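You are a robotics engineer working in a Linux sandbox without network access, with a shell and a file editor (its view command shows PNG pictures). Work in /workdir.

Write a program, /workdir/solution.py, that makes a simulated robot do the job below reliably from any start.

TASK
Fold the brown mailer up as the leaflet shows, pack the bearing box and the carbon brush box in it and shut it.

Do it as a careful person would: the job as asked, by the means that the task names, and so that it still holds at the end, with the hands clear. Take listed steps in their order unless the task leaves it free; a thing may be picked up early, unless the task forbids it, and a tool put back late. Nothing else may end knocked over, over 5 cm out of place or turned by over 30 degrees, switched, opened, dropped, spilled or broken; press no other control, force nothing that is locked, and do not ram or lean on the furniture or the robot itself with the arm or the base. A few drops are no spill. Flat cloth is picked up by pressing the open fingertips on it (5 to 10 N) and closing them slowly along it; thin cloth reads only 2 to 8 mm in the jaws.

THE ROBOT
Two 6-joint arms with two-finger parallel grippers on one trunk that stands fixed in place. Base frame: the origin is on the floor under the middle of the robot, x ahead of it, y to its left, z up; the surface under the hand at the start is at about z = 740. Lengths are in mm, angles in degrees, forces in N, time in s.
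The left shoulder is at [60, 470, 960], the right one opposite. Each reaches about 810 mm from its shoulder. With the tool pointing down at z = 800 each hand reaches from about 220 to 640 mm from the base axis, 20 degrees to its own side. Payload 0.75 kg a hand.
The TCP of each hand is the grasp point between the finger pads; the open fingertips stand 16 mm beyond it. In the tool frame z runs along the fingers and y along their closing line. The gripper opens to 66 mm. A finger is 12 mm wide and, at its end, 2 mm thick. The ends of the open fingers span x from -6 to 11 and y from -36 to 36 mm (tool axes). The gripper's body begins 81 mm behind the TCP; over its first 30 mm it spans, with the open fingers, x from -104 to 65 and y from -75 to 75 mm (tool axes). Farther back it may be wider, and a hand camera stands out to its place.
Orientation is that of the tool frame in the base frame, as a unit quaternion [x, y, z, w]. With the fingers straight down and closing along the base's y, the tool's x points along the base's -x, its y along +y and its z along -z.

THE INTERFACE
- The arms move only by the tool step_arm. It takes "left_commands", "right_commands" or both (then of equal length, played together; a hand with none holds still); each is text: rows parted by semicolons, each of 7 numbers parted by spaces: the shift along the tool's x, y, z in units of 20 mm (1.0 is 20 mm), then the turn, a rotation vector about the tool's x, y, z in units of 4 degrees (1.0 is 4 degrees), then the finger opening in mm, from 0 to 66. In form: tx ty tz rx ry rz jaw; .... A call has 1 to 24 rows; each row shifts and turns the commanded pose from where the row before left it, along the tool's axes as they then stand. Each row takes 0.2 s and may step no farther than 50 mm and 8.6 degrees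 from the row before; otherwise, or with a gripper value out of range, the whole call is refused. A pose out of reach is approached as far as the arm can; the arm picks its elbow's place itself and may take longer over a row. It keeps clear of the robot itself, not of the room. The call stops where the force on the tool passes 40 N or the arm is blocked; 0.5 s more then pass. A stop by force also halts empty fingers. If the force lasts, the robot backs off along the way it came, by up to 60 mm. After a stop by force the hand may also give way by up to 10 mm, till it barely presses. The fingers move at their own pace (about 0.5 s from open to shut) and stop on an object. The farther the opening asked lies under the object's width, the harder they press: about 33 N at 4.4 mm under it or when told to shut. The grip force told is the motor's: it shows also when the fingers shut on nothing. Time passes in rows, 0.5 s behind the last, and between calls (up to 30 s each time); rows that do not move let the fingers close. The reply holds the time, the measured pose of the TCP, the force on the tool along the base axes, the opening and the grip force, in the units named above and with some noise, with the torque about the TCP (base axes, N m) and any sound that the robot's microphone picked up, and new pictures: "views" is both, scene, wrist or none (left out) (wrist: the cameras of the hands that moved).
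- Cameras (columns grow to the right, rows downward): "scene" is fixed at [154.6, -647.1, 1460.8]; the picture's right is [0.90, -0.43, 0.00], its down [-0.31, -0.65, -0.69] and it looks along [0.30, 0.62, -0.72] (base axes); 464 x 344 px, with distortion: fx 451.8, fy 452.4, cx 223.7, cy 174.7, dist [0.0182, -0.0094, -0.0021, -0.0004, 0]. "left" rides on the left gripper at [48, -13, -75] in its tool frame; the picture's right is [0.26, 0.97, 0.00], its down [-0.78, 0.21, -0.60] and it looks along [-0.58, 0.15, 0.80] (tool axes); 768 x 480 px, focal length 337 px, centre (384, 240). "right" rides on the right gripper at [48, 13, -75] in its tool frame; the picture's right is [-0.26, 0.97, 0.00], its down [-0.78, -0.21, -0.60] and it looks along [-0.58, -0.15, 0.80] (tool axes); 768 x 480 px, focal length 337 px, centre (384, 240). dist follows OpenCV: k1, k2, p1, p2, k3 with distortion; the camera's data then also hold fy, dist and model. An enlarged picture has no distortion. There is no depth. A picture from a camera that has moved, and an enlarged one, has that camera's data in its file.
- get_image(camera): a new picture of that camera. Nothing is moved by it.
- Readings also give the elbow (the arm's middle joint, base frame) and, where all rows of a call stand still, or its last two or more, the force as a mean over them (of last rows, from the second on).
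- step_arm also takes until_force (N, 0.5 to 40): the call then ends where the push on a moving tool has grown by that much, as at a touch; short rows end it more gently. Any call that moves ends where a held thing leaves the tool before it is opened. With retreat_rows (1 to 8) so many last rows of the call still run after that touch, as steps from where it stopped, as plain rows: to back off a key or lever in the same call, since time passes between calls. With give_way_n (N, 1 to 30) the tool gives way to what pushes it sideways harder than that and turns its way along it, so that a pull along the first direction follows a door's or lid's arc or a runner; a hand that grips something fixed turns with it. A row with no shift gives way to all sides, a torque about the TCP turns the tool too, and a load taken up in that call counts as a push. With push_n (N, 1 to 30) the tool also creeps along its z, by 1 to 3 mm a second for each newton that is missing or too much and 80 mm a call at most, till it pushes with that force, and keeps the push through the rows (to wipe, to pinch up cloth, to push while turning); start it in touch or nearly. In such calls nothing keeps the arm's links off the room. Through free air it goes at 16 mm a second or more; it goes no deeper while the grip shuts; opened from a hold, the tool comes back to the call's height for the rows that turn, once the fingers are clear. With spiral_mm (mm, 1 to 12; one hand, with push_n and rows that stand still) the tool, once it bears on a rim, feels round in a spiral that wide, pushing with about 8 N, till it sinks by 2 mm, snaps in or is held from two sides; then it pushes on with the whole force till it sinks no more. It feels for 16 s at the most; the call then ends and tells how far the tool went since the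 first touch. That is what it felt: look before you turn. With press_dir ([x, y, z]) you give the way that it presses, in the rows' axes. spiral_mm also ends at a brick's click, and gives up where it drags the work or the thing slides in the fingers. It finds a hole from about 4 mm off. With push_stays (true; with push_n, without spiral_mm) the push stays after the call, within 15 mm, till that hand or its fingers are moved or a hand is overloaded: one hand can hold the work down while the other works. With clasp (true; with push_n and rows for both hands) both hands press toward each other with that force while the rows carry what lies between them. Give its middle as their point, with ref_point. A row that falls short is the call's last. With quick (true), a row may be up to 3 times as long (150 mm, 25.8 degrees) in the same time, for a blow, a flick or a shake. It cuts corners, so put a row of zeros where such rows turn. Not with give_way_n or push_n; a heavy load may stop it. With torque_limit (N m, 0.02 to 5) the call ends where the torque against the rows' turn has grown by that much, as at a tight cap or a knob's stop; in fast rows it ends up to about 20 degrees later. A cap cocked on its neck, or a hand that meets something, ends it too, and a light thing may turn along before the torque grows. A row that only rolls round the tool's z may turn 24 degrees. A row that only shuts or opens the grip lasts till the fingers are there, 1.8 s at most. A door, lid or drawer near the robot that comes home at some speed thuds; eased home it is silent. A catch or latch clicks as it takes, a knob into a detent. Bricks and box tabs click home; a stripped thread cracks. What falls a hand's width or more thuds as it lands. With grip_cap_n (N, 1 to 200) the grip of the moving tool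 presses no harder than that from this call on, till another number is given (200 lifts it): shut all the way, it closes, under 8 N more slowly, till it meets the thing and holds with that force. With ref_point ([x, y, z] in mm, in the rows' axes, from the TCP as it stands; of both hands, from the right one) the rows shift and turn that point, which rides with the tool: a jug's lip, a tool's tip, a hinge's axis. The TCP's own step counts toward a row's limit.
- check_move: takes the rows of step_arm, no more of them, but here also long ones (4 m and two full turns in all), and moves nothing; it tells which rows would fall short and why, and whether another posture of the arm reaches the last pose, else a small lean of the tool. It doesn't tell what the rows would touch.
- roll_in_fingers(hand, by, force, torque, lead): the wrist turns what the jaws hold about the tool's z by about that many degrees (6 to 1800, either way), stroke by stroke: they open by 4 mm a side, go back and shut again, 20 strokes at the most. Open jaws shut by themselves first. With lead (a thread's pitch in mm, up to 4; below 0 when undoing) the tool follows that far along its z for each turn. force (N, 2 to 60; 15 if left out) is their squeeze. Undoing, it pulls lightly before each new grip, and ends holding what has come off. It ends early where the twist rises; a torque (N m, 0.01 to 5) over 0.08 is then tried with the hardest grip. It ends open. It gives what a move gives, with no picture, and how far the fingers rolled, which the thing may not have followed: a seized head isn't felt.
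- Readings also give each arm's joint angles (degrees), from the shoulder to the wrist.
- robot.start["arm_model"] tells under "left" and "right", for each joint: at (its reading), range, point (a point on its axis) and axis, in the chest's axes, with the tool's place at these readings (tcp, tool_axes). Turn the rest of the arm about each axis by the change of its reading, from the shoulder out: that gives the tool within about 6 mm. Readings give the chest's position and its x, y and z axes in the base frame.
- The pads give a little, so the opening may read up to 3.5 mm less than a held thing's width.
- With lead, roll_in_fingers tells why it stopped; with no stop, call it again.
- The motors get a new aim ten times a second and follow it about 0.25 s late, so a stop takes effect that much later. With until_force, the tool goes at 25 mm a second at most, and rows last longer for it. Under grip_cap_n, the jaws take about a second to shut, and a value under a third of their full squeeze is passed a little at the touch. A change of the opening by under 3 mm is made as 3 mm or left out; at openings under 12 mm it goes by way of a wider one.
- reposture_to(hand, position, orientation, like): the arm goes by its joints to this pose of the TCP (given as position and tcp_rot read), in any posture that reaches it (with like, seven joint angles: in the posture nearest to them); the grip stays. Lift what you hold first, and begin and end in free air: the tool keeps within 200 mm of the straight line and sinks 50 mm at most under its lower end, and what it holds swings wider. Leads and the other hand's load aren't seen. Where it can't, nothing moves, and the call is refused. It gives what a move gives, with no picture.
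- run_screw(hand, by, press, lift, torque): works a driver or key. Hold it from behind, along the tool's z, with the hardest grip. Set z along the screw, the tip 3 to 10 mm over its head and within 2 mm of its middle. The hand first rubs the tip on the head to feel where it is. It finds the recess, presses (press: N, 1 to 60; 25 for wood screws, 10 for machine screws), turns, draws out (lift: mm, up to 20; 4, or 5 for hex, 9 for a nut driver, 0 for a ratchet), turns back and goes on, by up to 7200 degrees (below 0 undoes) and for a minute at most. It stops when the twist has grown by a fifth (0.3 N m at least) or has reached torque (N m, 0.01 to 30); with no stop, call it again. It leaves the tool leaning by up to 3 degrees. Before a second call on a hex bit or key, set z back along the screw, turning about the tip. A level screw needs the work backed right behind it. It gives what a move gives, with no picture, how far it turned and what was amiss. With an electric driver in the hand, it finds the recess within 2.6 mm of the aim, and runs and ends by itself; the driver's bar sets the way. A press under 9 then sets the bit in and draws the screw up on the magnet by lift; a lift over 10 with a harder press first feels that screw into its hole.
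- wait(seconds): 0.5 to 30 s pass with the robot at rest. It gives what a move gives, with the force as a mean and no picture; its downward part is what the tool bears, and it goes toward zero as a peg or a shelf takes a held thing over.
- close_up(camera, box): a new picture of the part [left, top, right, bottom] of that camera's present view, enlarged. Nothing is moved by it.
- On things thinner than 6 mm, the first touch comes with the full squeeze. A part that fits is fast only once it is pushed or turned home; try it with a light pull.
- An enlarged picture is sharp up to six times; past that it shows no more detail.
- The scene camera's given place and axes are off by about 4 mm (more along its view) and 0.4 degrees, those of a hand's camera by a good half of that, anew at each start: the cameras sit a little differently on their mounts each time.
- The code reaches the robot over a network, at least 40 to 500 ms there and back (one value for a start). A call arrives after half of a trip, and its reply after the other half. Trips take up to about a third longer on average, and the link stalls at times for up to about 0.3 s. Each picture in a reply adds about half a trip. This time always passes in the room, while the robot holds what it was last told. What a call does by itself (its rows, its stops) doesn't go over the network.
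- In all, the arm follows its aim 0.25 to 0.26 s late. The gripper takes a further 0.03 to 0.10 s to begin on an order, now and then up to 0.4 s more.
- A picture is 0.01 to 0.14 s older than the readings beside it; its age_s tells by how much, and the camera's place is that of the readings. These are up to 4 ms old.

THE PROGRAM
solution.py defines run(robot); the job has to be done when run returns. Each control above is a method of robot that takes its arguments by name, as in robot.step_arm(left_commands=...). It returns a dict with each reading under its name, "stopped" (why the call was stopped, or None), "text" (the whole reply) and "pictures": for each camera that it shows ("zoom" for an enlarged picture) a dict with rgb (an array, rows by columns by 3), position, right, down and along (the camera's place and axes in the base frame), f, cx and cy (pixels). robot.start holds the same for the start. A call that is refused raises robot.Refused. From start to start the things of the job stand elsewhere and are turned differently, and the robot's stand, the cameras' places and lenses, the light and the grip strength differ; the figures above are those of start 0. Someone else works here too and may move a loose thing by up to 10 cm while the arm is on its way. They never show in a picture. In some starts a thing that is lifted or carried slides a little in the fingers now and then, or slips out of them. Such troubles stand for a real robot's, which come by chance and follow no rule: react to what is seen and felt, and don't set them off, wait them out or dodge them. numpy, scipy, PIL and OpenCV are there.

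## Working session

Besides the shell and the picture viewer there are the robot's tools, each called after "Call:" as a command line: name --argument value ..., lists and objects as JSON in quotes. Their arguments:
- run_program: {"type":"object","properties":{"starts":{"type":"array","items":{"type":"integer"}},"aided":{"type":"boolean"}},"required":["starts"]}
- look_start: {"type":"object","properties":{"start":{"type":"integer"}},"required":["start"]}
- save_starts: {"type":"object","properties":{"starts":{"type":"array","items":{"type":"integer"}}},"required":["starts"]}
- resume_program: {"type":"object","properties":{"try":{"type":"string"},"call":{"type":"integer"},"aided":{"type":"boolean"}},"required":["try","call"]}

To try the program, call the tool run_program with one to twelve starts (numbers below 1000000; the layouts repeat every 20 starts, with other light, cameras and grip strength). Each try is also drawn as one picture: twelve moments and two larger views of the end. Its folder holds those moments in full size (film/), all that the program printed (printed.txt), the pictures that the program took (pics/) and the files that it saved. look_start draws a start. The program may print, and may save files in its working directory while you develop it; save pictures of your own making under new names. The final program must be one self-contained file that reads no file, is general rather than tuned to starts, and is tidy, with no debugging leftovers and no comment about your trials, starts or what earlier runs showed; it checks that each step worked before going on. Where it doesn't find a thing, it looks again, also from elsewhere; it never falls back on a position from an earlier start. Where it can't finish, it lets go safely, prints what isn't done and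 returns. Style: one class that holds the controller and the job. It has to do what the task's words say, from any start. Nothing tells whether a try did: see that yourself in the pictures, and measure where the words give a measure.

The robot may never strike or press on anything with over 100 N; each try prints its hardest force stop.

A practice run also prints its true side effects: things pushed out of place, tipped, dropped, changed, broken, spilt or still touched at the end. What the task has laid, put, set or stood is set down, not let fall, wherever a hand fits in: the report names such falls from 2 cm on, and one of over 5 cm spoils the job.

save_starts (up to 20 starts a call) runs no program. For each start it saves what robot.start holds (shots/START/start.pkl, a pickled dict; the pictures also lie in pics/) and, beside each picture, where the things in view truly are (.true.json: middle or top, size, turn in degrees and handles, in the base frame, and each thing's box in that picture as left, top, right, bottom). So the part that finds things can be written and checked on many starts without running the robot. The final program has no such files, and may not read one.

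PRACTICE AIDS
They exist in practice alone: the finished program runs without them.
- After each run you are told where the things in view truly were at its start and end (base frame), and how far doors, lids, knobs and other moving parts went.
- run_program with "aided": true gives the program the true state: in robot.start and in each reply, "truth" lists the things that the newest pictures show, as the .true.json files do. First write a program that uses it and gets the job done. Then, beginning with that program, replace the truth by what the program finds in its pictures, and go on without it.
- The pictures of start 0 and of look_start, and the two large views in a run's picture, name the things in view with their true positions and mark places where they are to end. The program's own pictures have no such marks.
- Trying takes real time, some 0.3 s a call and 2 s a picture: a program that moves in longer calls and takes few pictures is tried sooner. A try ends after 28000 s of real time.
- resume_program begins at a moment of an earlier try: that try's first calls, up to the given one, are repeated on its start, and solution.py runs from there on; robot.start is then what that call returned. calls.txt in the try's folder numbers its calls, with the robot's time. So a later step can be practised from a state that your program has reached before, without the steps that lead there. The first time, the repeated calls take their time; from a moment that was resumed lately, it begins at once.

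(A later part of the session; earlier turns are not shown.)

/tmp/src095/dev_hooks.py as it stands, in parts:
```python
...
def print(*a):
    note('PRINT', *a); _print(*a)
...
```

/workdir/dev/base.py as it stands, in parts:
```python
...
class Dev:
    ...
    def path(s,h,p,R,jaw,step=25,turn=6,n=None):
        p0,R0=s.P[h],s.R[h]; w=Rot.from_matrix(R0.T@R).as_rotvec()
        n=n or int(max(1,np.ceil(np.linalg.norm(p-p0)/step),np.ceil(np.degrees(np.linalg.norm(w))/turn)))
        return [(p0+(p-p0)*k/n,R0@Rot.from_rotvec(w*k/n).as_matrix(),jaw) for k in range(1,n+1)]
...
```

Call:
run_program --starts '[124,125,126,127,128,129,130,131]'

```text
start 124: the program ran to its end; ended at 1656 s after 973 calls; force stops 0; side effects: none; picture: runs/096_start124/film.png
truly, at the start (base frame, mm): brown mailer middle [352.0, 74.0, 741.0], turned -85.0 degrees; bearing box middle [453.0, 258.0, 749.0], turned 11.0 degrees; brown mailer inside top [356.0, 74.0, 743.0], turned -85.0 degrees; carbon brush box middle [388.0, -243.0, 748.0], turned -110.0 degrees; brown mailer left back ear middle [426.0, 195.0, 741.0], turned to 0.0 degrees (shut 90.0, open 0.0); brown mailer right inner wall middle [367.0, -107.0, 741.0], turned to 0.0 degrees (shut 90.0, open 0.0); brown mailer right wall top middle [364.0, -77.0, 741.0], turned to 0.0 degrees (shut 90.0, open 0.0); brown mailer right outer wall middle [362.0, -47.0, 741.0], turned to -0.0 degrees (shut 90.0, open 0.0); brown mailer left wall top middle [340.0, 226.0, 741.0], turned to 0.0 degrees (shut 90.0, open 0.0); brown mailer left outer wall middle [343.0, 195.0, 741.0], turned to -0.0 degrees (shut 90.0, open 0.0); brown mailer left inner wall middle [338.0, 256.0, 741.0], turned to 0.0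 degrees (shut 90.0, open 0.0); brown mailer right front ear middle [279.0, -47.0, 741.0], turned to -0.0 degrees (shut 90.0, open 0.0); brown mailer left lid wing middle [511.0, 189.0, 741.0], turned to 0.0 degrees (shut 90.0, open 0.0); brown mailer right back ear middle [444.0, -34.0, 741.0], turned to 0.0 degrees (shut 90.0, open 0.0); brown mailer back wall middle [436.0, 81.0, 741.0], turned to -0.0 degrees (shut 90.0, open 0.0); brown mailer left front ear middle [261.0, 182.0, 741.0], turned to -0.0 degrees (shut 90.0, open 0.0)
truly, at the end (base frame, mm): brown mailer left wall top middle [375.0, 91.0, 796.0], turned to 93.4 degrees (shut 90.0, open 0.0); brown mailer right wall top middle [382.0, -89.0, 796.0], turned to 92.5 degrees (shut 90.0, open 0.0); brown mailer left outer wall middle [375.0, 94.0, 769.0], turned to 89.5 degrees (shut 90.0, open 0.0); green plug middle [348.0, -418.0, 770.0], turned -90.0 degrees; black plug middle [310.0, -418.0, 770.0], turned -90.0 degrees; brown mailer left lid wing middle [376.0, 83.0, 774.0], turned to 88.9 degrees (shut 90.0, open 0.0); brown mailer right outer wall middle [382.0, -93.0, 769.0], turned to 89.5 degrees (shut 90.0, open 0.0); brown mailer left inner wall middle [376.0, 87.0, 769.0], turned to 85.9 degrees (shut 90.0, open 0.0); brown mailer right lid wing middle [382.0, -81.0, 774.0], turned to 89.6 degrees (shut 90.0, open 0.0); brown plug middle [386.0, -418.0, 770.0], turned -90.0 degrees; brown mailer right inner wall middle [382.0, -85.0, 769.0], turned to 86.8 degrees (shut 90.0, open 0.0); blue plug middle [424.0, -418.0, 770.0], turned -90.0 degrees; brown mailer lid middle [379.0, 1.0, 794.0], turned to 91.4 degrees (shut 90.0, open 0.0); brown mailer front wall middle [322.0, -1.0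, 769.0], turned to 89.3 degrees (shut 90.0, open 0.0); brown mailer tuck flap middle [325.0, -1.0, 768.0], turned to 88.1 degrees (shut 90.0, open 0.0); brown mailer back wall middle [435.0, 3.0, 769.0], turned to 91.0 degrees (shut 90.0, open 0.0)
truly, parts that move: brown mailer left back ear turns from 90 (shut) to 0 (open) degrees: 0 at the start, -33.7 to 154.7 on the way, 89.5 at the end; brown mailer right inner wall turns from 90 (shut) to 0 (open) degrees: 0 at the start, 0 to 107.4 on the way, 86.8 at the end; brown mailer right wall top turns from 90 (shut) to 0 (open) degrees: 0 at the start, 0 to 98 on the way, 92.5 at the end; brown mailer right outer wall turns from 90 (shut) to 0 (open) degrees: -0 at the start, -4.2 to 90.5 on the way, 89.5 at the end; brown mailer left wall top turns from 90 (shut) to 0 (open) degrees: 0 at the start, 0 to 97.8 on the way, 93.4 at the end; brown mailer left outer wall turns from 90 (shut) to 0 (open) degrees: -0 at the start, -6.3 to 90.6 on the way, 89.5 at the end; brown mailer left inner wall turns from 90 (shut) to 0 (open) degrees: 0 at the start, -0.1 to 108.4 on the way, 85.9 at the end; brown mailer right front ear turns from 90 (shut) to 0 (open) degrees: -0 at the start, -54.6 to 153 on the way, 89.5 at the end
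The mailer is folded, packed and shut.

start 125: the program ran to its end; ended at 1900 s after 985 calls; force stops 0; side effects: none; picture: runs/096_start125/film.png
truly, at the start (base frame, mm): brown mailer middle [391.0, -27.0, 741.0], turned -36.0 degrees; bearing box middle [456.0, 246.0, 749.0], turned 41.0 degrees; brown mailer inside top [394.0, -23.0, 743.0], turned -36.0 degrees; carbon brush box middle [425.0, -269.0, 748.0], turned 4.0 degrees; brown mailer front wall middle [343.0, -95.0, 741.0], turned to 0.0 degrees (shut 90.0, open 0.0); brown mailer left back ear middle [347.0, 107.0, 741.0], turned to 0.0 degrees (shut 90.0, open 0.0); brown mailer left lid wing middle [406.0, 169.0, 741.0], turned to 0.0 degrees (shut 90.0, open 0.0); brown mailer left wall top middle [268.0, 62.0, 741.0], turned to 0.0 degrees (shut 90.0, open 0.0); brown mailer right front ear middle [436.0, -161.0, 741.0], turned to -0.0 degrees (shut 90.0, open 0.0); brown mailer left inner wall middle [244.0, 80.0, 741.0], turned to 0.0 degrees (shut 90.0, open 0.0); brown mailer left outer wall middle [293.0, 44.0, 741.0], turned to -0.0 degrees (shut 90.0, open 0.0); brown mailer left front ear middle [250.0, -27.0, 741.0], turned to -0.0 degrees (shut 90.0, open 0.0); brown mailer back wall middle [441.0, 42.0, 741.0], turned to -0.0 degrees (shut 90.0, open 0.0); brown mailer right outer wall middle [490.0, -97.0, 741.0], turned to -0.0 degrees (shut 90.0, open 0.0); brown mailer lid middle [489.0, 109.0, 741.0], turned to -0.0 degrees (shut 90.0, open 0.0); brown mailer right wall top middle [515.0, -115.0, 741.0], turned to 0.0 degrees (shut 90.0, open 0.0)
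truly, at the end (base frame, mm): brown mailer left wall top middle [375.0, 79.0, 797.0], turned to 90.2 degrees (shut 90.0, open 0.0); brown mailer right wall top middle [379.0, -102.0, 797.0], turned to 87.2 degrees (shut 90.0, open 0.0); brown mailer left outer wall middle [375.0, 82.0, 769.0], turned to 89.5 degrees (shut 90.0, open 0.0); brown mailer right outer wall middle [379.0, -105.0, 769.0], turned to 89.5 degrees (shut 90.0, open 0.0); brown mailer left lid wing middle [376.0, 70.0, 774.0], turned to 90.3 degrees (shut 90.0, open 0.0); brown mailer right lid wing middle [379.0, -94.0, 774.0], turned to 88.9 degrees (shut 90.0, open 0.0); brown mailer left inner wall middle [375.0, 75.0, 769.0], turned to 89.0 degrees (shut 90.0, open 0.0); brown mailer right inner wall middle [379.0, -98.0, 770.0], turned to 92.0 degrees (shut 90.0, open 0.0); green plug middle [348.0, -468.0, 770.0], turned -90.0 degrees; black plug middle [310.0, -468.0, 770.0], turned -90.0 degrees; brown plug middle [386.0, -468.0, 770.0], turned -90.0 degrees; blue plug middle [424.0, -468.0, 770.0], turned -90.0 degrees; brown mailer lid middle [377.0, -12.0, 794.0], turned to 91.4 degrees (shut 90.0, open 0.0); brown mailer front wall middle [320.0, -13.0, 769.0], turned to 89.3 degrees (shut 90.0, open 0.0); brown mailer tuck flap middle [323.0, -13.0, 768.0], turned to 88.1 degrees (shut 90.0, open 0.0); brown mailer back wall middle [433.0, -11.0, 769.0], turned to 91.0 degrees (shut 90.0, open 0.0)
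truly, parts that move: brown mailer front wall turns from 90 (shut) to 0 (open) degrees: 0 at the start, 0 to 154 on the way, 89.3 at the end; brown mailer left back ear turns from 90 (shut) to 0 (open) degrees: 0 at the start, -36.9 to 156.9 on the way, 89.5 at the end; brown mailer left lid wing turns from 90 (shut) to 0 (open) degrees: 0 at the start, -1.9 to 155.2 on the way, 90.3 at the end; brown mailer left wall top turns from 90 (shut) to 0 (open) degrees: 0 at the start, 0 to 97.8 on the way, 90.2 at the end; brown mailer right front ear turns from 90 (shut) to 0 (open) degrees: -0 at the start, -55.6 to 156.1 on the way, 89.5 at the end; brown mailer left inner wall turns from 90 (shut) to 0 (open) degrees: 0 at the start, 0 to 114.8 on the way, 89 at the end; brown mailer left outer wall turns from 90 (shut) to 0 (open) degrees: -0 at the start, -6.3 to 90.5 on the way, 89.5 at the end; brown mailer left front ear turns from 90 (shut) to 0 (open) degrees: -0 at the start, -55.6 to 153.1 on the way, 89.5 at the end
The mailer is folded, packed and shut.

start 126: the program ran to its end; ended at 1811 s after 982 calls; force stops 0; side effects: none; picture: runs/096_start126/film.png
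truly, at the start (base frame, mm): brown mailer middle [355.0, -75.0, 741.0], turned 0.0 degrees; bearing box middle [468.0, 196.0, 749.0], turned 5.0 degrees; brown mailer inside top [355.0, -71.0, 743.0], turned 0.0 degrees; carbon brush box middle [343.0, -415.0, 748.0], turned 30.0 degrees; brown mailer front wall middle [355.0, -159.0, 741.0], turned to 0.0 degrees (shut 90.0, open 0.0); brown mailer right front ear middle [470.0, -158.0, 741.0], turned to -0.0 degrees (shut 90.0, open 0.0); brown mailer lid middle [355.0, 92.0, 741.0], turned to -0.0 degrees (shut 90.0, open 0.0); brown mailer back wall middle [355.0, 9.0, 741.0], turned to -0.0 degrees (shut 90.0, open 0.0); brown mailer left lid wing middle [253.0, 93.0, 741.0], turned to 0.0 degrees (shut 90.0, open 0.0); brown mailer right lid wing middle [457.0, 93.0, 741.0], turned to 0.0 degrees (shut 90.0, open 0.0); brown mailer left back ear middle [240.0, 8.0, 741.0], turned to 0.0 degrees (shut 90.0, open 0.0); brown mailer tuck flap middle [355.0, 170.0, 741.0], turned to -0.0 degrees (shut 90.0, open 0.0); brown mailer right back ear middle [470.0, 8.0, 741.0], turned to 0.0 degrees (shut 90.0, open 0.0); blue plug middle [424.0, -518.0, 770.0], turned -90.0 degrees; brown plug middle [386.0, -518.0, 770.0], turned -90.0 degrees; brown mailer left front ear middle [240.0, -158.0, 741.0], turned to -0.0 degrees (shut 90.0, open 0.0)
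truly, at the end (base frame, mm): brown mailer left wall top middle [373.0, 77.0, 796.0], turned to 93.1 degrees (shut 90.0, open 0.0); brown mailer right wall top middle [380.0, -103.0, 796.0], turned to 93.3 degrees (shut 90.0, open 0.0); brown mailer left outer wall middle [373.0, 80.0, 769.0], turned to 89.5 degrees (shut 90.0, open 0.0); brown mailer right outer wall middle [380.0, -107.0, 769.0], turned to 89.5 degrees (shut 90.0, open 0.0); brown mailer left lid wing middle [374.0, 69.0, 774.0], turned to 88.9 degrees (shut 90.0, open 0.0); brown mailer right lid wing middle [380.0, -95.0, 774.0], turned to 90.8 degrees (shut 90.0, open 0.0); brown mailer left inner wall middle [374.0, 73.0, 769.0], turned to 86.1 degrees (shut 90.0, open 0.0); brown mailer right inner wall middle [380.0, -100.0, 769.0], turned to 86.0 degrees (shut 90.0, open 0.0); brown mailer lid middle [377.0, -13.0, 794.0], turned to 91.4 degrees (shut 90.0, open 0.0); folded work shorts middle [412.0, 437.0, 764.0], turned -89.0 degrees; brown mailer front wall middle [320.0, -15.0, 769.0], turned to 89.3 degrees (shut 90.0, open 0.0); brown mailer tuck flap middle [323.0, -15.0, 768.0], turned to 88.1 degrees (shut 90.0, open 0.0); green plug middle [348.0, -518.0, 770.0], turned -90.0 degrees; black plug middle [310.0, -518.0, 770.0], turned -90.0 degrees; brown plug middle [386.0, -518.0, 770.0], turned -90.0 degrees; folded work shorts middle [402.0, 432.0, 748.0], turned -91.0 degrees
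truly, parts that move: brown mailer front wall turns from 90 (shut) to 0 (open) degrees: 0 at the start, 0 to 147.2 on the way, 89.3 at the end; brown mailer right front ear turns from 90 (shut) to 0 (open) degrees: -0 at the start, -28.5 to 154.7 on the way, 89.5 at the end; brown mailer lid turns from 90 (shut) to 0 (open) degrees: -0 at the start, -2.8 to 91.4 on the way, 91.4 at the end; brown mailer back wall turns from 90 (shut) to 0 (open) degrees: -0 at the start, -0 to 151.5 on the way, 91 at the end; brown mailer left lid wing turns from 90 (shut) to 0 (open) degrees: 0 at the start, -1.1 to 151.3 on the way, 88.9 at the end; brown mailer right lid wing turns from 90 (shut) to 0 (open) degrees: 0 at the start, -13.9 to 155.8 on the way, 90.8 at the end; brown mailer left back ear turns from 90 (shut) to 0 (open) degrees: 0 at the start, -39.6 to 151.4 on the way, 89.5 at the end; brown mailer tuck flap turns from 90 (shut) to 0 (open) degrees: -0 at the start, -0 to 122.1 on the way, 88.1 at the end
The mailer is folded, packed and shut.

start 127: the program ran to its end; ended at 1555 s after 970 calls; force stops 0; side effects: none; picture: runs/096_start127/film.png
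truly, at the start (base frame, mm): brown mailer middle [359.0, -31.0, 741.0], turned -83.0 degrees; bearing box middle [389.0, 297.0, 749.0], turned -65.0 degrees; brown mailer inside top [363.0, -30.0, 743.0], turned -83.0 degrees; carbon brush box middle [466.0, -324.0, 748.0], turned -35.0 degrees; brown mailer right wall top middle [377.0, -182.0, 741.0], turned to 0.0 degrees (shut 90.0, open 0.0); brown mailer right inner wall middle [381.0, -212.0, 741.0], turned to 0.0 degrees (shut 90.0, open 0.0); brown mailer right outer wall middle [373.0, -151.0, 741.0], turned to -0.0 degrees (shut 90.0, open 0.0); brown mailer right front ear middle [290.0, -155.0, 741.0], turned to -0.0 degrees (shut 90.0, open 0.0); brown mailer right back ear middle [455.0, -135.0, 741.0], turned to 0.0 degrees (shut 90.0, open 0.0); brown mailer left front ear middle [263.0, 73.0, 741.0], turned to -0.0 degrees (shut 90.0, open 0.0); brown plug middle [386.0, -418.0, 770.0], turned -90.0 degrees; green plug middle [348.0, -418.0, 770.0], turned -90.0 degrees; brown mailer left wall top middle [340.0, 120.0, 741.0], turned to 0.0 degrees (shut 90.0, open 0.0); brown mailer left outer wall middle [344.0, 89.0, 741.0], turned to -0.0 degrees (shut 90.0, open 0.0); brown mailer left inner wall middle [337.0, 150.0, 741.0], turned to 0.0 degrees (shut 90.0, open 0.0); blue plug middle [424.0, -418.0, 770.0], turned -90.0 degrees
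truly, at the end (base frame, mm): brown mailer right wall top middle [396.0, -90.0, 797.0], turned to 90.2 degrees (shut 90.0, open 0.0); brown mailer left wall top middle [388.0, 90.0, 796.0], turned to 93.1 degrees (shut 90.0, open 0.0); green plug middle [348.0, -418.0, 770.0], turned -90.0 degrees; black plug middle [310.0, -418.0, 770.0], turned -90.0 degrees; brown plug middle [386.0, -418.0, 770.0], turned -90.0 degrees; brown mailer right outer wall middle [396.0, -94.0, 769.0], turned to 89.5 degrees (shut 90.0, open 0.0); brown mailer left outer wall middle [388.0, 93.0, 769.0], turned to 89.5 degrees (shut 90.0, open 0.0); brown mailer right lid wing middle [396.0, -83.0, 774.0], turned to 88.9 degrees (shut 90.0, open 0.0); brown mailer left lid wing middle [389.0, 82.0, 774.0], turned to 88.9 degrees (shut 90.0, open 0.0); brown mailer right inner wall middle [396.0, -87.0, 769.0], turned to 89.1 degrees (shut 90.0, open 0.0); brown mailer left inner wall middle [389.0, 86.0, 769.0], turned to 86.1 degrees (shut 90.0, open 0.0); blue plug middle [424.0, -418.0, 770.0], turned -90.0 degrees; brown mailer lid middle [393.0, 0.0, 794.0], turned to 91.5 degrees (shut 90.0, open 0.0); brown mailer front wall middle [335.0, -3.0, 769.0], turned to 89.3 degrees (shut 90.0, open 0.0); brown mailer tuck flap middle [339.0, -3.0, 768.0], turned to 88.1 degrees (shut 90.0, open 0.0); brown mailer back wall middle [448.0, 2.0, 769.0], turned to 91.0 degrees (shut 90.0, open 0.0)
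truly, parts that move: brown mailer right wall top turns from 90 (shut) to 0 (open) degrees: 0 at the start, 0 to 97.4 on the way, 90.2 at the end; brown mailer right inner wall turns from 90 (shut) to 0 (open) degrees: 0 at the start, 0 to 110 on the way, 89.1 at the end; brown mailer right outer wall turns from 90 (shut) to 0 (open) degrees: -0 at the start, -4.2 to 90.5 on the way, 89.5 at the end; brown mailer right front ear turns from 90 (shut) to 0 (open) degrees: -0 at the start, -52.3 to 153.3 on the way, 89.5 at the end; brown mailer right back ear turns from 90 (shut) to 0 (open) degrees: 0 at the start, -33.2 to 149.3 on the way, 89.5 at the end; brown mailer left front ear turns from 90 (shut) to 0 (open) degrees: -0 at the start, -52.3 to 160.9 on the way, 89.5 at the end; brown mailer left wall top turns from 90 (shut) to 0 (open) degrees: 0 at the start, 0 to 97.9 on the way, 93.1 at the end; brown mailer left outer wall turns from 90 (shut) to 0 (open) degrees: -0 at the start, -6.3 to 90.5 on the way, 89.5 at the end
The mailer is folded, packed and shut.

start 128: the program ran to its end; ended at 1731 s after 1002 calls; force stops 0; side effects: none; picture: runs/096_start128/film.png
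truly, at the start (base frame, mm): brown mailer middle [344.0, 108.0, 741.0], turned -94.0 degrees; bearing box middle [464.0, 312.0, 749.0], turned 37.0 degrees; brown mailer inside top [348.0, 108.0, 743.0], turned -94.0 degrees; carbon brush box middle [395.0, -195.0, 748.0], turned 63.0 degrees; brown mailer left outer wall middle [352.0, 229.0, 741.0], turned to -0.0 degrees (shut 90.0, open 0.0); brown mailer left wall top middle [354.0, 260.0, 741.0], turned to 0.0 degrees (shut 90.0, open 0.0); brown mailer left back ear middle [434.0, 217.0, 741.0], turned to 0.0 degrees (shut 90.0, open 0.0); brown mailer left inner wall middle [356.0, 290.0, 741.0], turned to 0.0 degrees (shut 90.0, open 0.0); brown mailer left front ear middle [269.0, 228.0, 741.0], turned to -0.0 degrees (shut 90.0, open 0.0); brown mailer left lid wing middle [518.0, 199.0, 741.0], turned to 0.0 degrees (shut 90.0, open 0.0); brown mailer back wall middle [428.0, 103.0, 741.0], turned to -0.0 degrees (shut 90.0, open 0.0); brown mailer right wall top middle [334.0, -43.0, 741.0], turned to 0.0 degrees (shut 90.0, open 0.0); brown mailer right inner wall middle [332.0, -74.0, 741.0], turned to 0.0 degrees (shut 90.0, open 0.0); brown mailer right front ear middle [254.0, -1.0, 741.0], turned to -0.0 degrees (shut 90.0, open 0.0); brown mailer right outer wall middle [336.0, -13.0, 741.0], turned to -0.0 degrees (shut 90.0, open 0.0); brown mailer front wall middle [260.0, 114.0, 741.0], turned to 0.0 degrees (shut 90.0, open 0.0)
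truly, at the end (base frame, mm): green plug middle [348.0, -368.0, 770.0], turned -90.0 degrees; black plug middle [310.0, -368.0, 770.0], turned -90.0 degrees; brown plug middle [386.0, -368.0, 770.0], turned -90.0 degrees; brown mailer left wall top middle [376.0, 92.0, 796.0], turned to 93.3 degrees (shut 90.0, open 0.0); brown mailer right wall top middle [381.0, -89.0, 796.0], turned to 93.5 degrees (shut 90.0, open 0.0); blue plug middle [424.0, -368.0, 770.0], turned -90.0 degrees; brown mailer left outer wall middle [376.0, 95.0, 769.0], turned to 89.5 degrees (shut 90.0, open 0.0); brown mailer left lid wing middle [376.0, 84.0, 774.0], turned to 88.9 degrees (shut 90.0, open 0.0); brown mailer right outer wall middle [381.0, -92.0, 769.0], turned to 89.5 degrees (shut 90.0, open 0.0); brown mailer left inner wall middle [376.0, 88.0, 769.0], turned to 86.0 degrees (shut 90.0, open 0.0); brown mailer right lid wing middle [381.0, -81.0, 774.0], turned to 88.9 degrees (shut 90.0, open 0.0); brown mailer right inner wall middle [381.0, -85.0, 769.0], turned to 85.8 degrees (shut 90.0, open 0.0); brown mailer lid middle [379.0, 2.0, 794.0], turned to 91.2 degrees (shut 90.0, open 0.0); brown mailer front wall middle [321.0, 0.0, 769.0], turned to 89.2 degrees (shut 90.0, open 0.0); brown mailer tuck flap middle [324.0, 0.0, 768.0], turned to 88.3 degrees (shut 90.0, open 0.0); brown mailer back wall middle [434.0, 3.0, 769.0], turned to 91.2 degrees (shut 90.0, open 0.0)
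truly, parts that move: brown mailer left outer wall turns from 90 (shut) to 0 (open) degrees: -0 at the start, -6.1 to 90.6 on the way, 89.5 at the end; brown mailer left wall top turns from 90 (shut) to 0 (open) degrees: 0 at the start, 0 to 98.1 on the way, 93.3 at the end; brown mailer left back ear turns from 90 (shut) to 0 (open) degrees: 0 at the start, -32.1 to 155.4 on the way, 89.5 at the end; brown mailer left inner wall turns from 90 (shut) to 0 (open) degrees: 0 at the start, 0 to 110.2 on the way, 86 at the end; brown mailer left front ear turns from 90 (shut) to 0 (open) degrees: -0 at the start, -43.5 to 155.6 on the way, 89.5 at the end; brown mailer left lid wing turns from 90 (shut) to 0 (open) degrees: 0 at the start, 0 to 152.8 on the way, 88.9 at the end; brown mailer back wall turns from 90 (shut) to 0 (open) degrees: -0 at the start, -0 to 149.5 on the way, 91.2 at the end; brown mailer right wall top turns from 90 (shut) to 0 (open) degrees: 0 at the start, 0 to 98 on the way, 93.5 at the end
The mailer is folded, packed and shut.

start 129: the program ran to its end; ended at 1728 s after 981 calls; force stops 1, the hardest at 40 N; side effects: none; picture: runs/096_start129/film.png
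truly, at the start (base frame, mm): brown mailer middle [353.0, -64.0, 741.0], turned -18.0 degrees; bearing box middle [469.0, 237.0, 749.0], turned 121.0 degrees; brown mailer inside top [354.0, -60.0, 743.0], turned -18.0 degrees; carbon brush box middle [370.0, -366.0, 748.0], turned -179.0 degrees; brown mailer left lid wing middle [309.0, 128.0, 741.0], turned to 0.0 degrees (shut 90.0, open 0.0); brown mailer lid middle [405.0, 94.0, 741.0], turned to -0.0 degrees (shut 90.0, open 0.0); brown mailer left back ear middle [270.0, 51.0, 741.0], turned to 0.0 degrees (shut 90.0, open 0.0); brown plug middle [386.0, -468.0, 770.0], turned -90.0 degrees; green plug middle [348.0, -468.0, 770.0], turned -90.0 degrees; brown mailer right front ear middle [436.0, -178.0, 741.0], turned to -0.0 degrees (shut 90.0, open 0.0); brown mailer back wall middle [380.0, 16.0, 741.0], turned to -0.0 degrees (shut 90.0, open 0.0); blue plug middle [424.0, -468.0, 770.0], turned -90.0 degrees; black plug middle [310.0, -468.0, 770.0], turned -90.0 degrees; brown mailer tuck flap middle [430.0, 169.0, 741.0], turned to -0.0 degrees (shut 90.0, open 0.0); brown mailer front wall middle [327.0, -143.0, 741.0], turned to 0.0 degrees (shut 90.0, open 0.0); brown mailer left outer wall middle [238.0, -26.0, 741.0], turned to -0.0 degrees (shut 90.0, open 0.0)
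truly, at the end (base frame, mm): brown mailer left wall top middle [387.0, 77.0, 796.0], turned to 91.8 degrees (shut 90.0, open 0.0); brown mailer right wall top middle [390.0, -104.0, 797.0], turned to 87.9 degrees (shut 90.0, open 0.0); brown mailer left outer wall middle [387.0, 80.0, 769.0], turned to 89.5 degrees (shut 90.0, open 0.0); brown mailer right outer wall middle [390.0, -107.0, 769.0], turned to 89.5 degrees (shut 90.0, open 0.0); brown mailer left lid wing middle [388.0, 68.0, 774.0], turned to 89.8 degrees (shut 90.0, open 0.0); brown mailer right lid wing middle [390.0, -96.0, 774.0], turned to 88.9 degrees (shut 90.0, open 0.0); brown mailer right inner wall middle [390.0, -100.0, 770.0], turned to 91.4 degrees (shut 90.0, open 0.0); brown mailer left inner wall middle [387.0, 73.0, 769.0], turned to 87.5 degrees (shut 90.0, open 0.0); green plug middle [348.0, -468.0, 770.0], turned -90.0 degrees; black plug middle [310.0, -468.0, 770.0], turned -90.0 degrees; brown plug middle [386.0, -468.0, 770.0], turned -90.0 degrees; blue plug middle [424.0, -468.0, 770.0], turned -90.0 degrees; brown mailer lid middle [389.0, -14.0, 794.0], turned to 91.5 degrees (shut 90.0, open 0.0); brown mailer front wall middle [332.0, -14.0, 769.0], turned to 89.3 degrees (shut 90.0, open 0.0); brown mailer tuck flap middle [335.0, -14.0, 768.0], turned to 88.0 degrees (shut 90.0, open 0.0); brown mailer back wall middle [445.0, -13.0, 769.0], turned to 90.9 degrees (shut 90.0, open 0.0)
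truly, parts that move: brown mailer left lid wing turns from 90 (shut) to 0 (open) degrees: 0 at the start, -2.2 to 154.9 on the way, 89.8 at the end; brown mailer lid turns from 90 (shut) to 0 (open) degrees: -0 at the start, -5.3 to 91.5 on the way, 91.5 at the end; brown mailer left back ear turns from 90 (shut) to 0 (open) degrees: 0 at the start, -56 to 152.8 on the way, 89.5 at the end; brown mailer right front ear turns from 90 (shut) to 0 (open) degrees: -0 at the start, -52.1 to 154.8 on the way, 89.5 at the end; brown mailer back wall turns from 90 (shut) to 0 (open) degrees: -0 at the start, -0.2 to 156 on the way, 90.9 at the end; brown mailer tuck flap turns from 90 (shut) to 0 (open) degrees: -0 at the start, -0 to 121.6 on the way, 88 at the end; brown mailer front wall turns from 90 (shut) to 0 (open) degrees: 0 at the start, 0 to 153 on the way, 89.3 at the end; brown mailer left outer wall turns from 90 (shut) to 0 (open) degrees: -0 at the start, -6.4 to 90.6 on the way, 89.5 at the end
The mailer is folded, packed and shut.

start 130: the program ran to its end; ended at 1505 s after 988 calls; force stops 0; side effects: none; picture: runs/096_start130/film.png
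truly, at the start (base frame, mm): brown mailer middle [342.0, -133.0, 741.0], turned -92.0 degrees; bearing box middle [445.0, 123.0, 749.0], turned -57.0 degrees; brown mailer inside top [346.0, -133.0, 743.0], turned -92.0 degrees; carbon brush box middle [337.0, -419.0, 748.0], turned -52.0 degrees; brown mailer right inner wall middle [337.0, -315.0, 741.0], turned to 0.0 degrees (shut 90.0, open 0.0); brown mailer right wall top middle [338.0, -285.0, 741.0], turned to 0.0 degrees (shut 90.0, open 0.0); brown mailer right outer wall middle [339.0, -254.0, 741.0], turned to -0.0 degrees (shut 90.0, open 0.0); brown mailer right back ear middle [422.0, -250.0, 741.0], turned to 0.0 degrees (shut 90.0, open 0.0); brown mailer left front ear middle [262.0, -16.0, 741.0], turned to -0.0 degrees (shut 90.0, open 0.0); brown mailer left wall top middle [346.0, 19.0, 741.0], turned to 0.0 degrees (shut 90.0, open 0.0); brown mailer left outer wall middle [345.0, -12.0, 741.0], turned to -0.0 degrees (shut 90.0, open 0.0); brown mailer left inner wall middle [347.0, 49.0, 741.0], turned to 0.0 degrees (shut 90.0, open 0.0); brown mailer right lid wing middle [507.0, -239.0, 741.0], turned to 0.0 degrees (shut 90.0, open 0.0); green plug middle [348.0, -568.0, 770.0], turned -90.0 degrees; brown plug middle [386.0, -568.0, 770.0], turned -90.0 degrees; brown mailer left back ear middle [428.0, -21.0, 741.0], turned to 0.0 degrees (shut 90.0, open 0.0)
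truly, at the end (base frame, mm): brown mailer left wall top middle [377.0, 78.0, 796.0], turned to 93.7 degrees (shut 90.0, open 0.0); brown mailer right wall top middle [370.0, -102.0, 796.0], turned to 94.0 degrees (shut 90.0, open 0.0); brown mailer left outer wall middle [377.0, 81.0, 769.0], turned to 89.5 degrees (shut 90.0, open 0.0); brown mailer right outer wall middle [370.0, -105.0, 769.0], turned to 89.5 degrees (shut 90.0, open 0.0); brown mailer left lid wing middle [376.0, 70.0, 774.0], turned to 88.9 degrees (shut 90.0, open 0.0); brown mailer right lid wing middle [370.0, -94.0, 774.0], turned to 88.9 degrees (shut 90.0, open 0.0); brown mailer left inner wall middle [376.0, 74.0, 769.0], turned to 85.6 degrees (shut 90.0, open 0.0); brown mailer right inner wall middle [370.0, -98.0, 769.0], turned to 85.3 degrees (shut 90.0, open 0.0); folded work shorts middle [412.0, 387.0, 764.0], turned -89.0 degrees; folded work shorts middle [403.0, 382.0, 748.0], turned -91.0 degrees; brown mailer lid middle [374.0, -12.0, 794.0], turned to 91.2 degrees (shut 90.0, open 0.0); brown mailer front wall middle [316.0, -10.0, 769.0], turned to 89.2 degrees (shut 90.0, open 0.0); brown mailer tuck flap middle [319.0, -10.0, 768.0], turned to 88.3 degrees (shut 90.0, open 0.0); brown mailer back wall middle [429.0, -14.0, 769.0], turned to 91.2 degrees (shut 90.0, open 0.0); green plug middle [348.0, -568.0, 770.0], turned -90.0 degrees; black plug middle [310.0, -568.0, 770.0], turned -90.0 degrees
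truly, parts that move: brown mailer right inner wall turns from 90 (shut) to 0 (open) degrees: 0 at the start, -0.1 to 103.9 on the way, 85.3 at the end; brown mailer right wall top turns from 90 (shut) to 0 (open) degrees: 0 at the start, 0 to 98.1 on the way, 94 at the end; brown mailer right outer wall turns from 90 (shut) to 0 (open) degrees: -0 at the start, -4 to 90.5 on the way, 89.5 at the end; brown mailer right back ear turns from 90 (shut) to 0 (open) degrees: 0 at the start, -33.8 to 154.4 on the way, 89.5 at the end; brown mailer left front ear turns from 90 (shut) to 0 (open) degrees: -0 at the start, -52.6 to 157.9 on the way, 89.5 at the end; brown mailer left wall top turns from 90 (shut) to 0 (open) degrees: 0 at the start, 0 to 98 on the way, 93.7 at the end; brown mailer left outer wall turns from 90 (shut) to 0 (open) degrees: -0 at the start, -0.2 to 90.6 on the way, 89.5 at the end; brown mailer left inner wall turns from 90 (shut) to 0 (open) degrees: 0 at the start, 0 to 109.1 on the way, 85.6 at the end
The mailer is folded, packed and shut.

start 131: the program ran to its end; ended at 1461 s after 940 calls; force stops 0; side effects: none; picture: runs/096_start131/film.png
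truly, at the start (base frame, mm): brown mailer middle [352.0, -30.0, 741.0], turned -73.0 degrees; bearing box middle [464.0, 250.0, 749.0], turned 117.0 degrees; brown mailer inside top [355.0, -29.0, 743.0], turned -73.0 degrees; carbon brush box middle [446.0, -288.0, 748.0], turned 40.0 degrees; brown mailer left outer wall middle [316.0, 85.0, 741.0], turned to -0.0 degrees (shut 90.0, open 0.0); brown mailer left wall top middle [306.0, 115.0, 741.0], turned to 0.0 degrees (shut 90.0, open 0.0); brown mailer left inner wall middle [297.0, 144.0, 741.0], turned to 0.0 degrees (shut 90.0, open 0.0); brown mailer left back ear middle [396.0, 104.0, 741.0], turned to 0.0 degrees (shut 90.0, open 0.0); brown mailer left front ear middle [238.0, 55.0, 741.0], turned to -0.0 degrees (shut 90.0, open 0.0); brown mailer back wall middle [432.0, -5.0, 741.0], turned to -0.0 degrees (shut 90.0, open 0.0); brown mailer left lid wing middle [481.0, 117.0, 741.0], turned to 0.0 degrees (shut 90.0, open 0.0); brown mailer front wall middle [272.0, -55.0, 741.0], turned to 0.0 degrees (shut 90.0, open 0.0); brown mailer lid middle [511.0, 20.0, 741.0], turned to -0.0 degrees (shut 90.0, open 0.0); brown mailer right front ear middle [307.0, -164.0, 741.0], turned to -0.0 degrees (shut 90.0, open 0.0); brown mailer right outer wall middle [388.0, -146.0, 741.0], turned to -0.0 degrees (shut 90.0, open 0.0); brown mailer right wall top middle [397.0, -175.0, 741.0], turned to 0.0 degrees (shut 90.0, open 0.0)
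truly, at the end (base frame, mm): brown mailer left wall top middle [375.0, 85.0, 797.0], turned to 89.5 degrees (shut 90.0, open 0.0); brown mailer right wall top middle [381.0, -95.0, 797.0], turned to 86.0 degrees (shut 90.0, open 0.0); brown mailer left outer wall middle [375.0, 88.0, 769.0], turned to 89.5 degrees (shut 90.0, open 0.0); brown mailer right outer wall middle [382.0, -99.0, 769.0], turned to 89.5 degrees (shut 90.0, open 0.0); brown mailer left lid wing middle [375.0, 77.0, 774.0], turned to 88.9 degrees (shut 90.0, open 0.0); brown mailer left inner wall middle [375.0, 81.0, 770.0], turned to 89.7 degrees (shut 90.0, open 0.0); brown mailer right lid wing middle [381.0, -87.0, 774.0], turned to 89.9 degrees (shut 90.0, open 0.0); brown mailer right inner wall middle [381.0, -91.0, 770.0], turned to 93.3 degrees (shut 90.0, open 0.0); green plug middle [348.0, -468.0, 770.0], turned -90.0 degrees; black plug middle [310.0, -468.0, 770.0], turned -90.0 degrees; brown plug middle [386.0, -468.0, 770.0], turned -90.0 degrees; blue plug middle [424.0, -468.0, 770.0], turned -90.0 degrees; brown mailer lid middle [379.0, -5.0, 794.0], turned to 91.4 degrees (shut 90.0, open 0.0); brown mailer front wall middle [321.0, -7.0, 769.0], turned to 89.3 degrees (shut 90.0, open 0.0); brown mailer tuck flap middle [324.0, -7.0, 768.0], turned to 88.1 degrees (shut 90.0, open 0.0); brown mailer back wall middle [434.0, -3.0, 769.0], turned to 91.0 degrees (shut 90.0, open 0.0)
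truly, parts that move: brown mailer left outer wall turns from 90 (shut) to 0 (open) degrees: -0 at the start, -6.4 to 90.6 on the way, 89.5 at the end; brown mailer left wall top turns from 90 (shut) to 0 (open) degrees: 0 at the start, 0 to 98 on the way, 89.5 at the end; brown mailer left inner wall turns from 90 (shut) to 0 (open) degrees: 0 at the start, 0 to 114.2 on the way, 89.7 at the end; brown mailer left back ear turns from 90 (shut) to 0 (open) degrees: 0 at the start, -50 to 153.9 on the way, 89.5 at the end; brown mailer left front ear turns from 90 (shut) to 0 (open) degrees: -0 at the start, -51.4 to 155.6 on the way, 89.5 at the end; brown mailer back wall turns from 90 (shut) to 0 (open) degrees: -0 at the start, -0 to 154.3 on the way, 91 at the end; brown mailer left lid wing turns from 90 (shut) to 0 (open) degrees: 0 at the start, -1.4 to 154.9 on the way, 88.9 at the end; brown mailer front wall turns from 90 (shut) to 0 (open) degrees: 0 at the start, 0 to 152.8 on the way, 89.3 at the end
The mailer is folded, packed and shut.
```

```bash
cd /workdir; for s in 124 125 126 127 128 129 130 131; do echo "== $s"; cat runs/096_start$s/printed.txt; ls runs/096_start$s/pics | grep -c png; done; ls runs/096_start124; ls runs/096_start124/film; ls runs/096_start124/pics | tail -20; grep -n -i -E "stop" runs/096_start129/calls.txt | head; ls tools
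```

```text
== 124
The mailer is folded, packed and shut.
138
== 125
The mailer is folded, packed and shut.
139
== 126
The mailer is folded, packed and shut.
140
== 127
The mailer is folded, packed and shut.
135
== 128
The mailer is folded, packed and shut.
142
== 129
The mailer is folded, packed and shut.
137
== 130
The mailer is folded, packed and shut.
137
== 131
The mailer is folded, packed and shut.
133
calls.txt
film
film.png
pics
printed.txt
solution.py
00_0s.png
01_46s.png
02_92s.png
03_147s.png
04_233s.png
05_360s.png
06_579s.png
07_719s.png
08_893s.png
09_1102s.png
10_1358s.png
11_1656s.png
947_left.json
947_left.png
949_right.json
949_right.png
952_left.json
952_left.png
957_right.json
957_right.png
960_left.json
960_left.png
962_right.json
962_right.png
968_left.json
968_left.png
991_left.json
991_left.png
993_right.json
993_right.png
996_left.json
996_left.png
a1.py
a2.py
build.py
bw.py
cal1.py
cal2.py
cal3.py
cr2.py
cr3.py
creases.py
dl.sh
dry.py
dry2.py
dv.sh
ed.py
env.py
false.py
fine.py
force.py
g2.py
geo.py
grip.py
jl.py
kp.py
lag.py
lag2.py
lg.py
lid.py
log.py
looks.py
mont.py
moved.py
pk.sh
pv.py
rect.py
sj.py
slips.py
smoke.py
spots.py
strain.py
sw.py
top.py
v.py
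vant.py
wg.py
```

View /workdir/runs/096_start129/film.png

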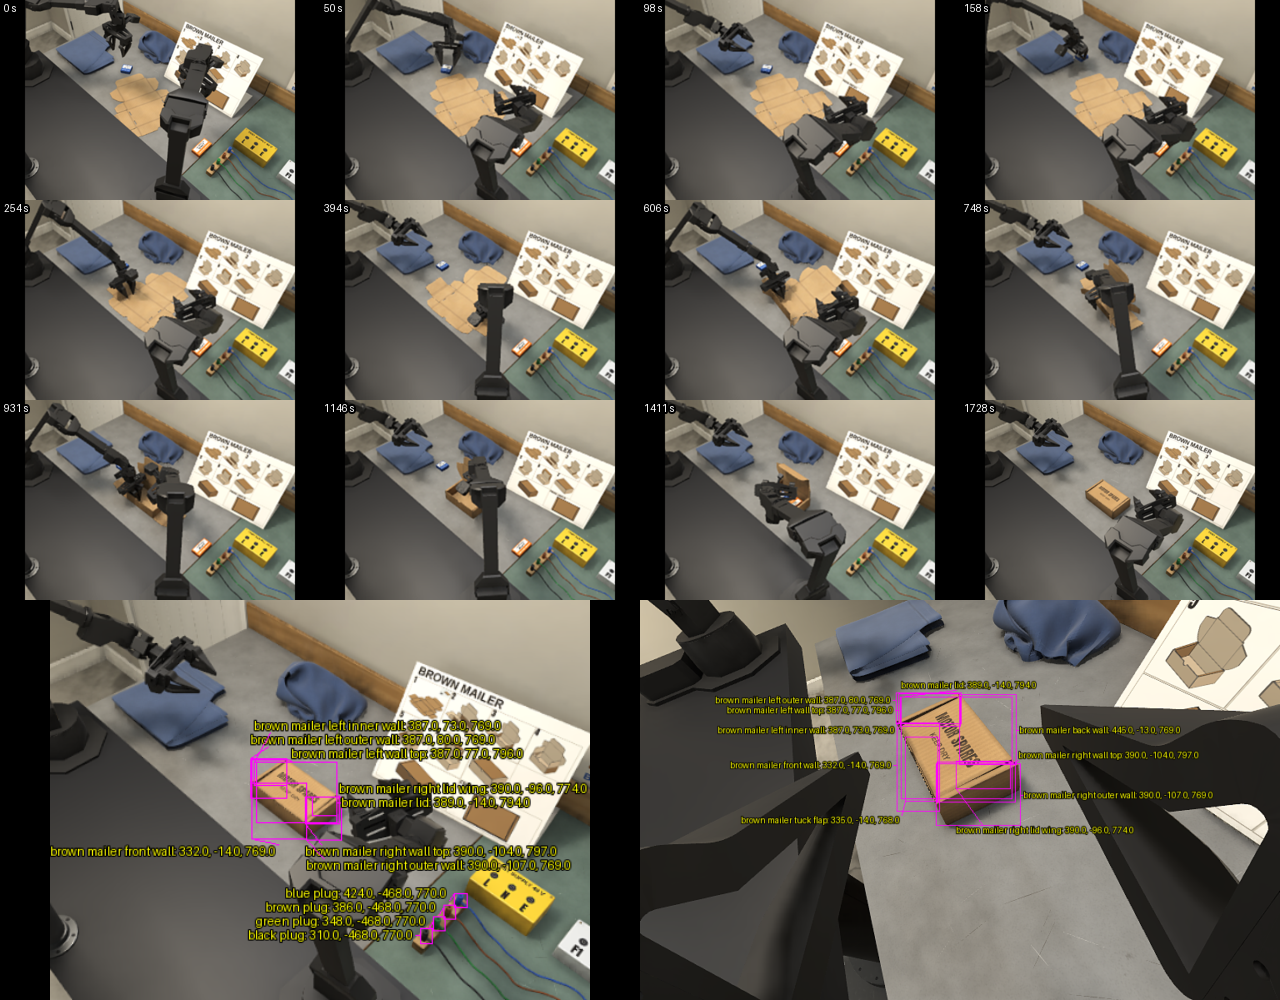

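```bash
cd /workdir; python3 - <<'E'
import glob,os,cv2,numpy as np
rows=[]
for s in range(124,132):
    fs=sorted(glob.glob(f'runs/096_start{s}/pics/*_right.png')+glob.glob(f'runs/096_start{s}/pics/*_left.png'),key=lambda f:int(os.path.basename(f).split('_')[0]))
    print(s,[os.path.basename(f)[:-4] for f in fs[-9:]])
    r=[]
    for f in [fs[-6],fs[-5],fs[-4],fs[-2]]:
        im=cv2.resize(cv2.imread(f),(384,240),interpolation=cv2.INTER_AREA)
        cv2.putText(im,f'{s} {os.path.basename(f)[:-4]}',(4,16),0,0.55,(0,255,255),2)
        r.append(im)
    rows.append(np.hstack(r))
cv2.imwrite('view/r096_a.png',np.vstack(rows[:4]));cv2.imwrite('view/r096_b.png',np.vstack(rows[4:]))
E
head -c 600 runs/096_start129/calls.txt
```

```text
124 ['991_left', '993_right', '996_left', '1000_right', '1004_left', '1006_right', '1011_right', '1039_left', '1041_right']
125 ['1001_left', '1003_right', '1006_left', '1010_right', '1013_left', '1015_right', '1020_right', '1051_left', '1053_right']
126 ['1001_left', '1003_right', '1006_left', '1010_right', '1013_left', '1015_right', '1020_right', '1048_left', '1050_right']
127 ['985_left', '987_right', '990_left', '994_right', '997_left', '999_right', '1004_right', '1033_left', '1035_right']
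128 ['1018_left', '1020_right', '1023_left', '1027_right', '1030_left', '1032_right', '1037_right', '1069_left', '1071_right']
129 ['997_left', '999_right', '1002_left', '1007_right', '1010_left', '1012_right', '1017_right', '1046_left', '1048_right']
130 ['1003_left', '1005_right', '1008_left', '1012_right', '1015_left', '1017_right', '1022_right', '1051_left', '1053_right']
131 ['956_left', '958_right', '961_left', '965_right', '968_left', '970_right', '976_right', '1003_left', '1005_right']
1 2.8 s reposture_to
2 5.8 s reposture_to
3 7.1 s wait
4 7.4 s get_image
5 8.9 s wait
6 9.2 s get_image
7 11.8 s reposture_to
8 13.1 s wait
9 13.4 s get_image
10 18.1 s reposture_to
11 20.0 s reposture_to
12 21.3 s wait
13 21.6 s get_image
14 25.7 s reposture_to
15 27.1 s reposture_to
16 28.5 s wait
17 28.8 s get_image
18 31.2 s reposture_to
19 32.3 s reposture_to
20 33.6 s wait
21 33.9 s get_image
22 36.6 s reposture_to
23 38.0 s wait
24 38.3 s get_image
25 41.5 s reposture_to
26 42.8 s wait
27 43.1 s get_image
28 45.7 s reposture_to
29 47.0 s wait
30 47.5 s get_image
31 49.7 s reposture_to
3
```

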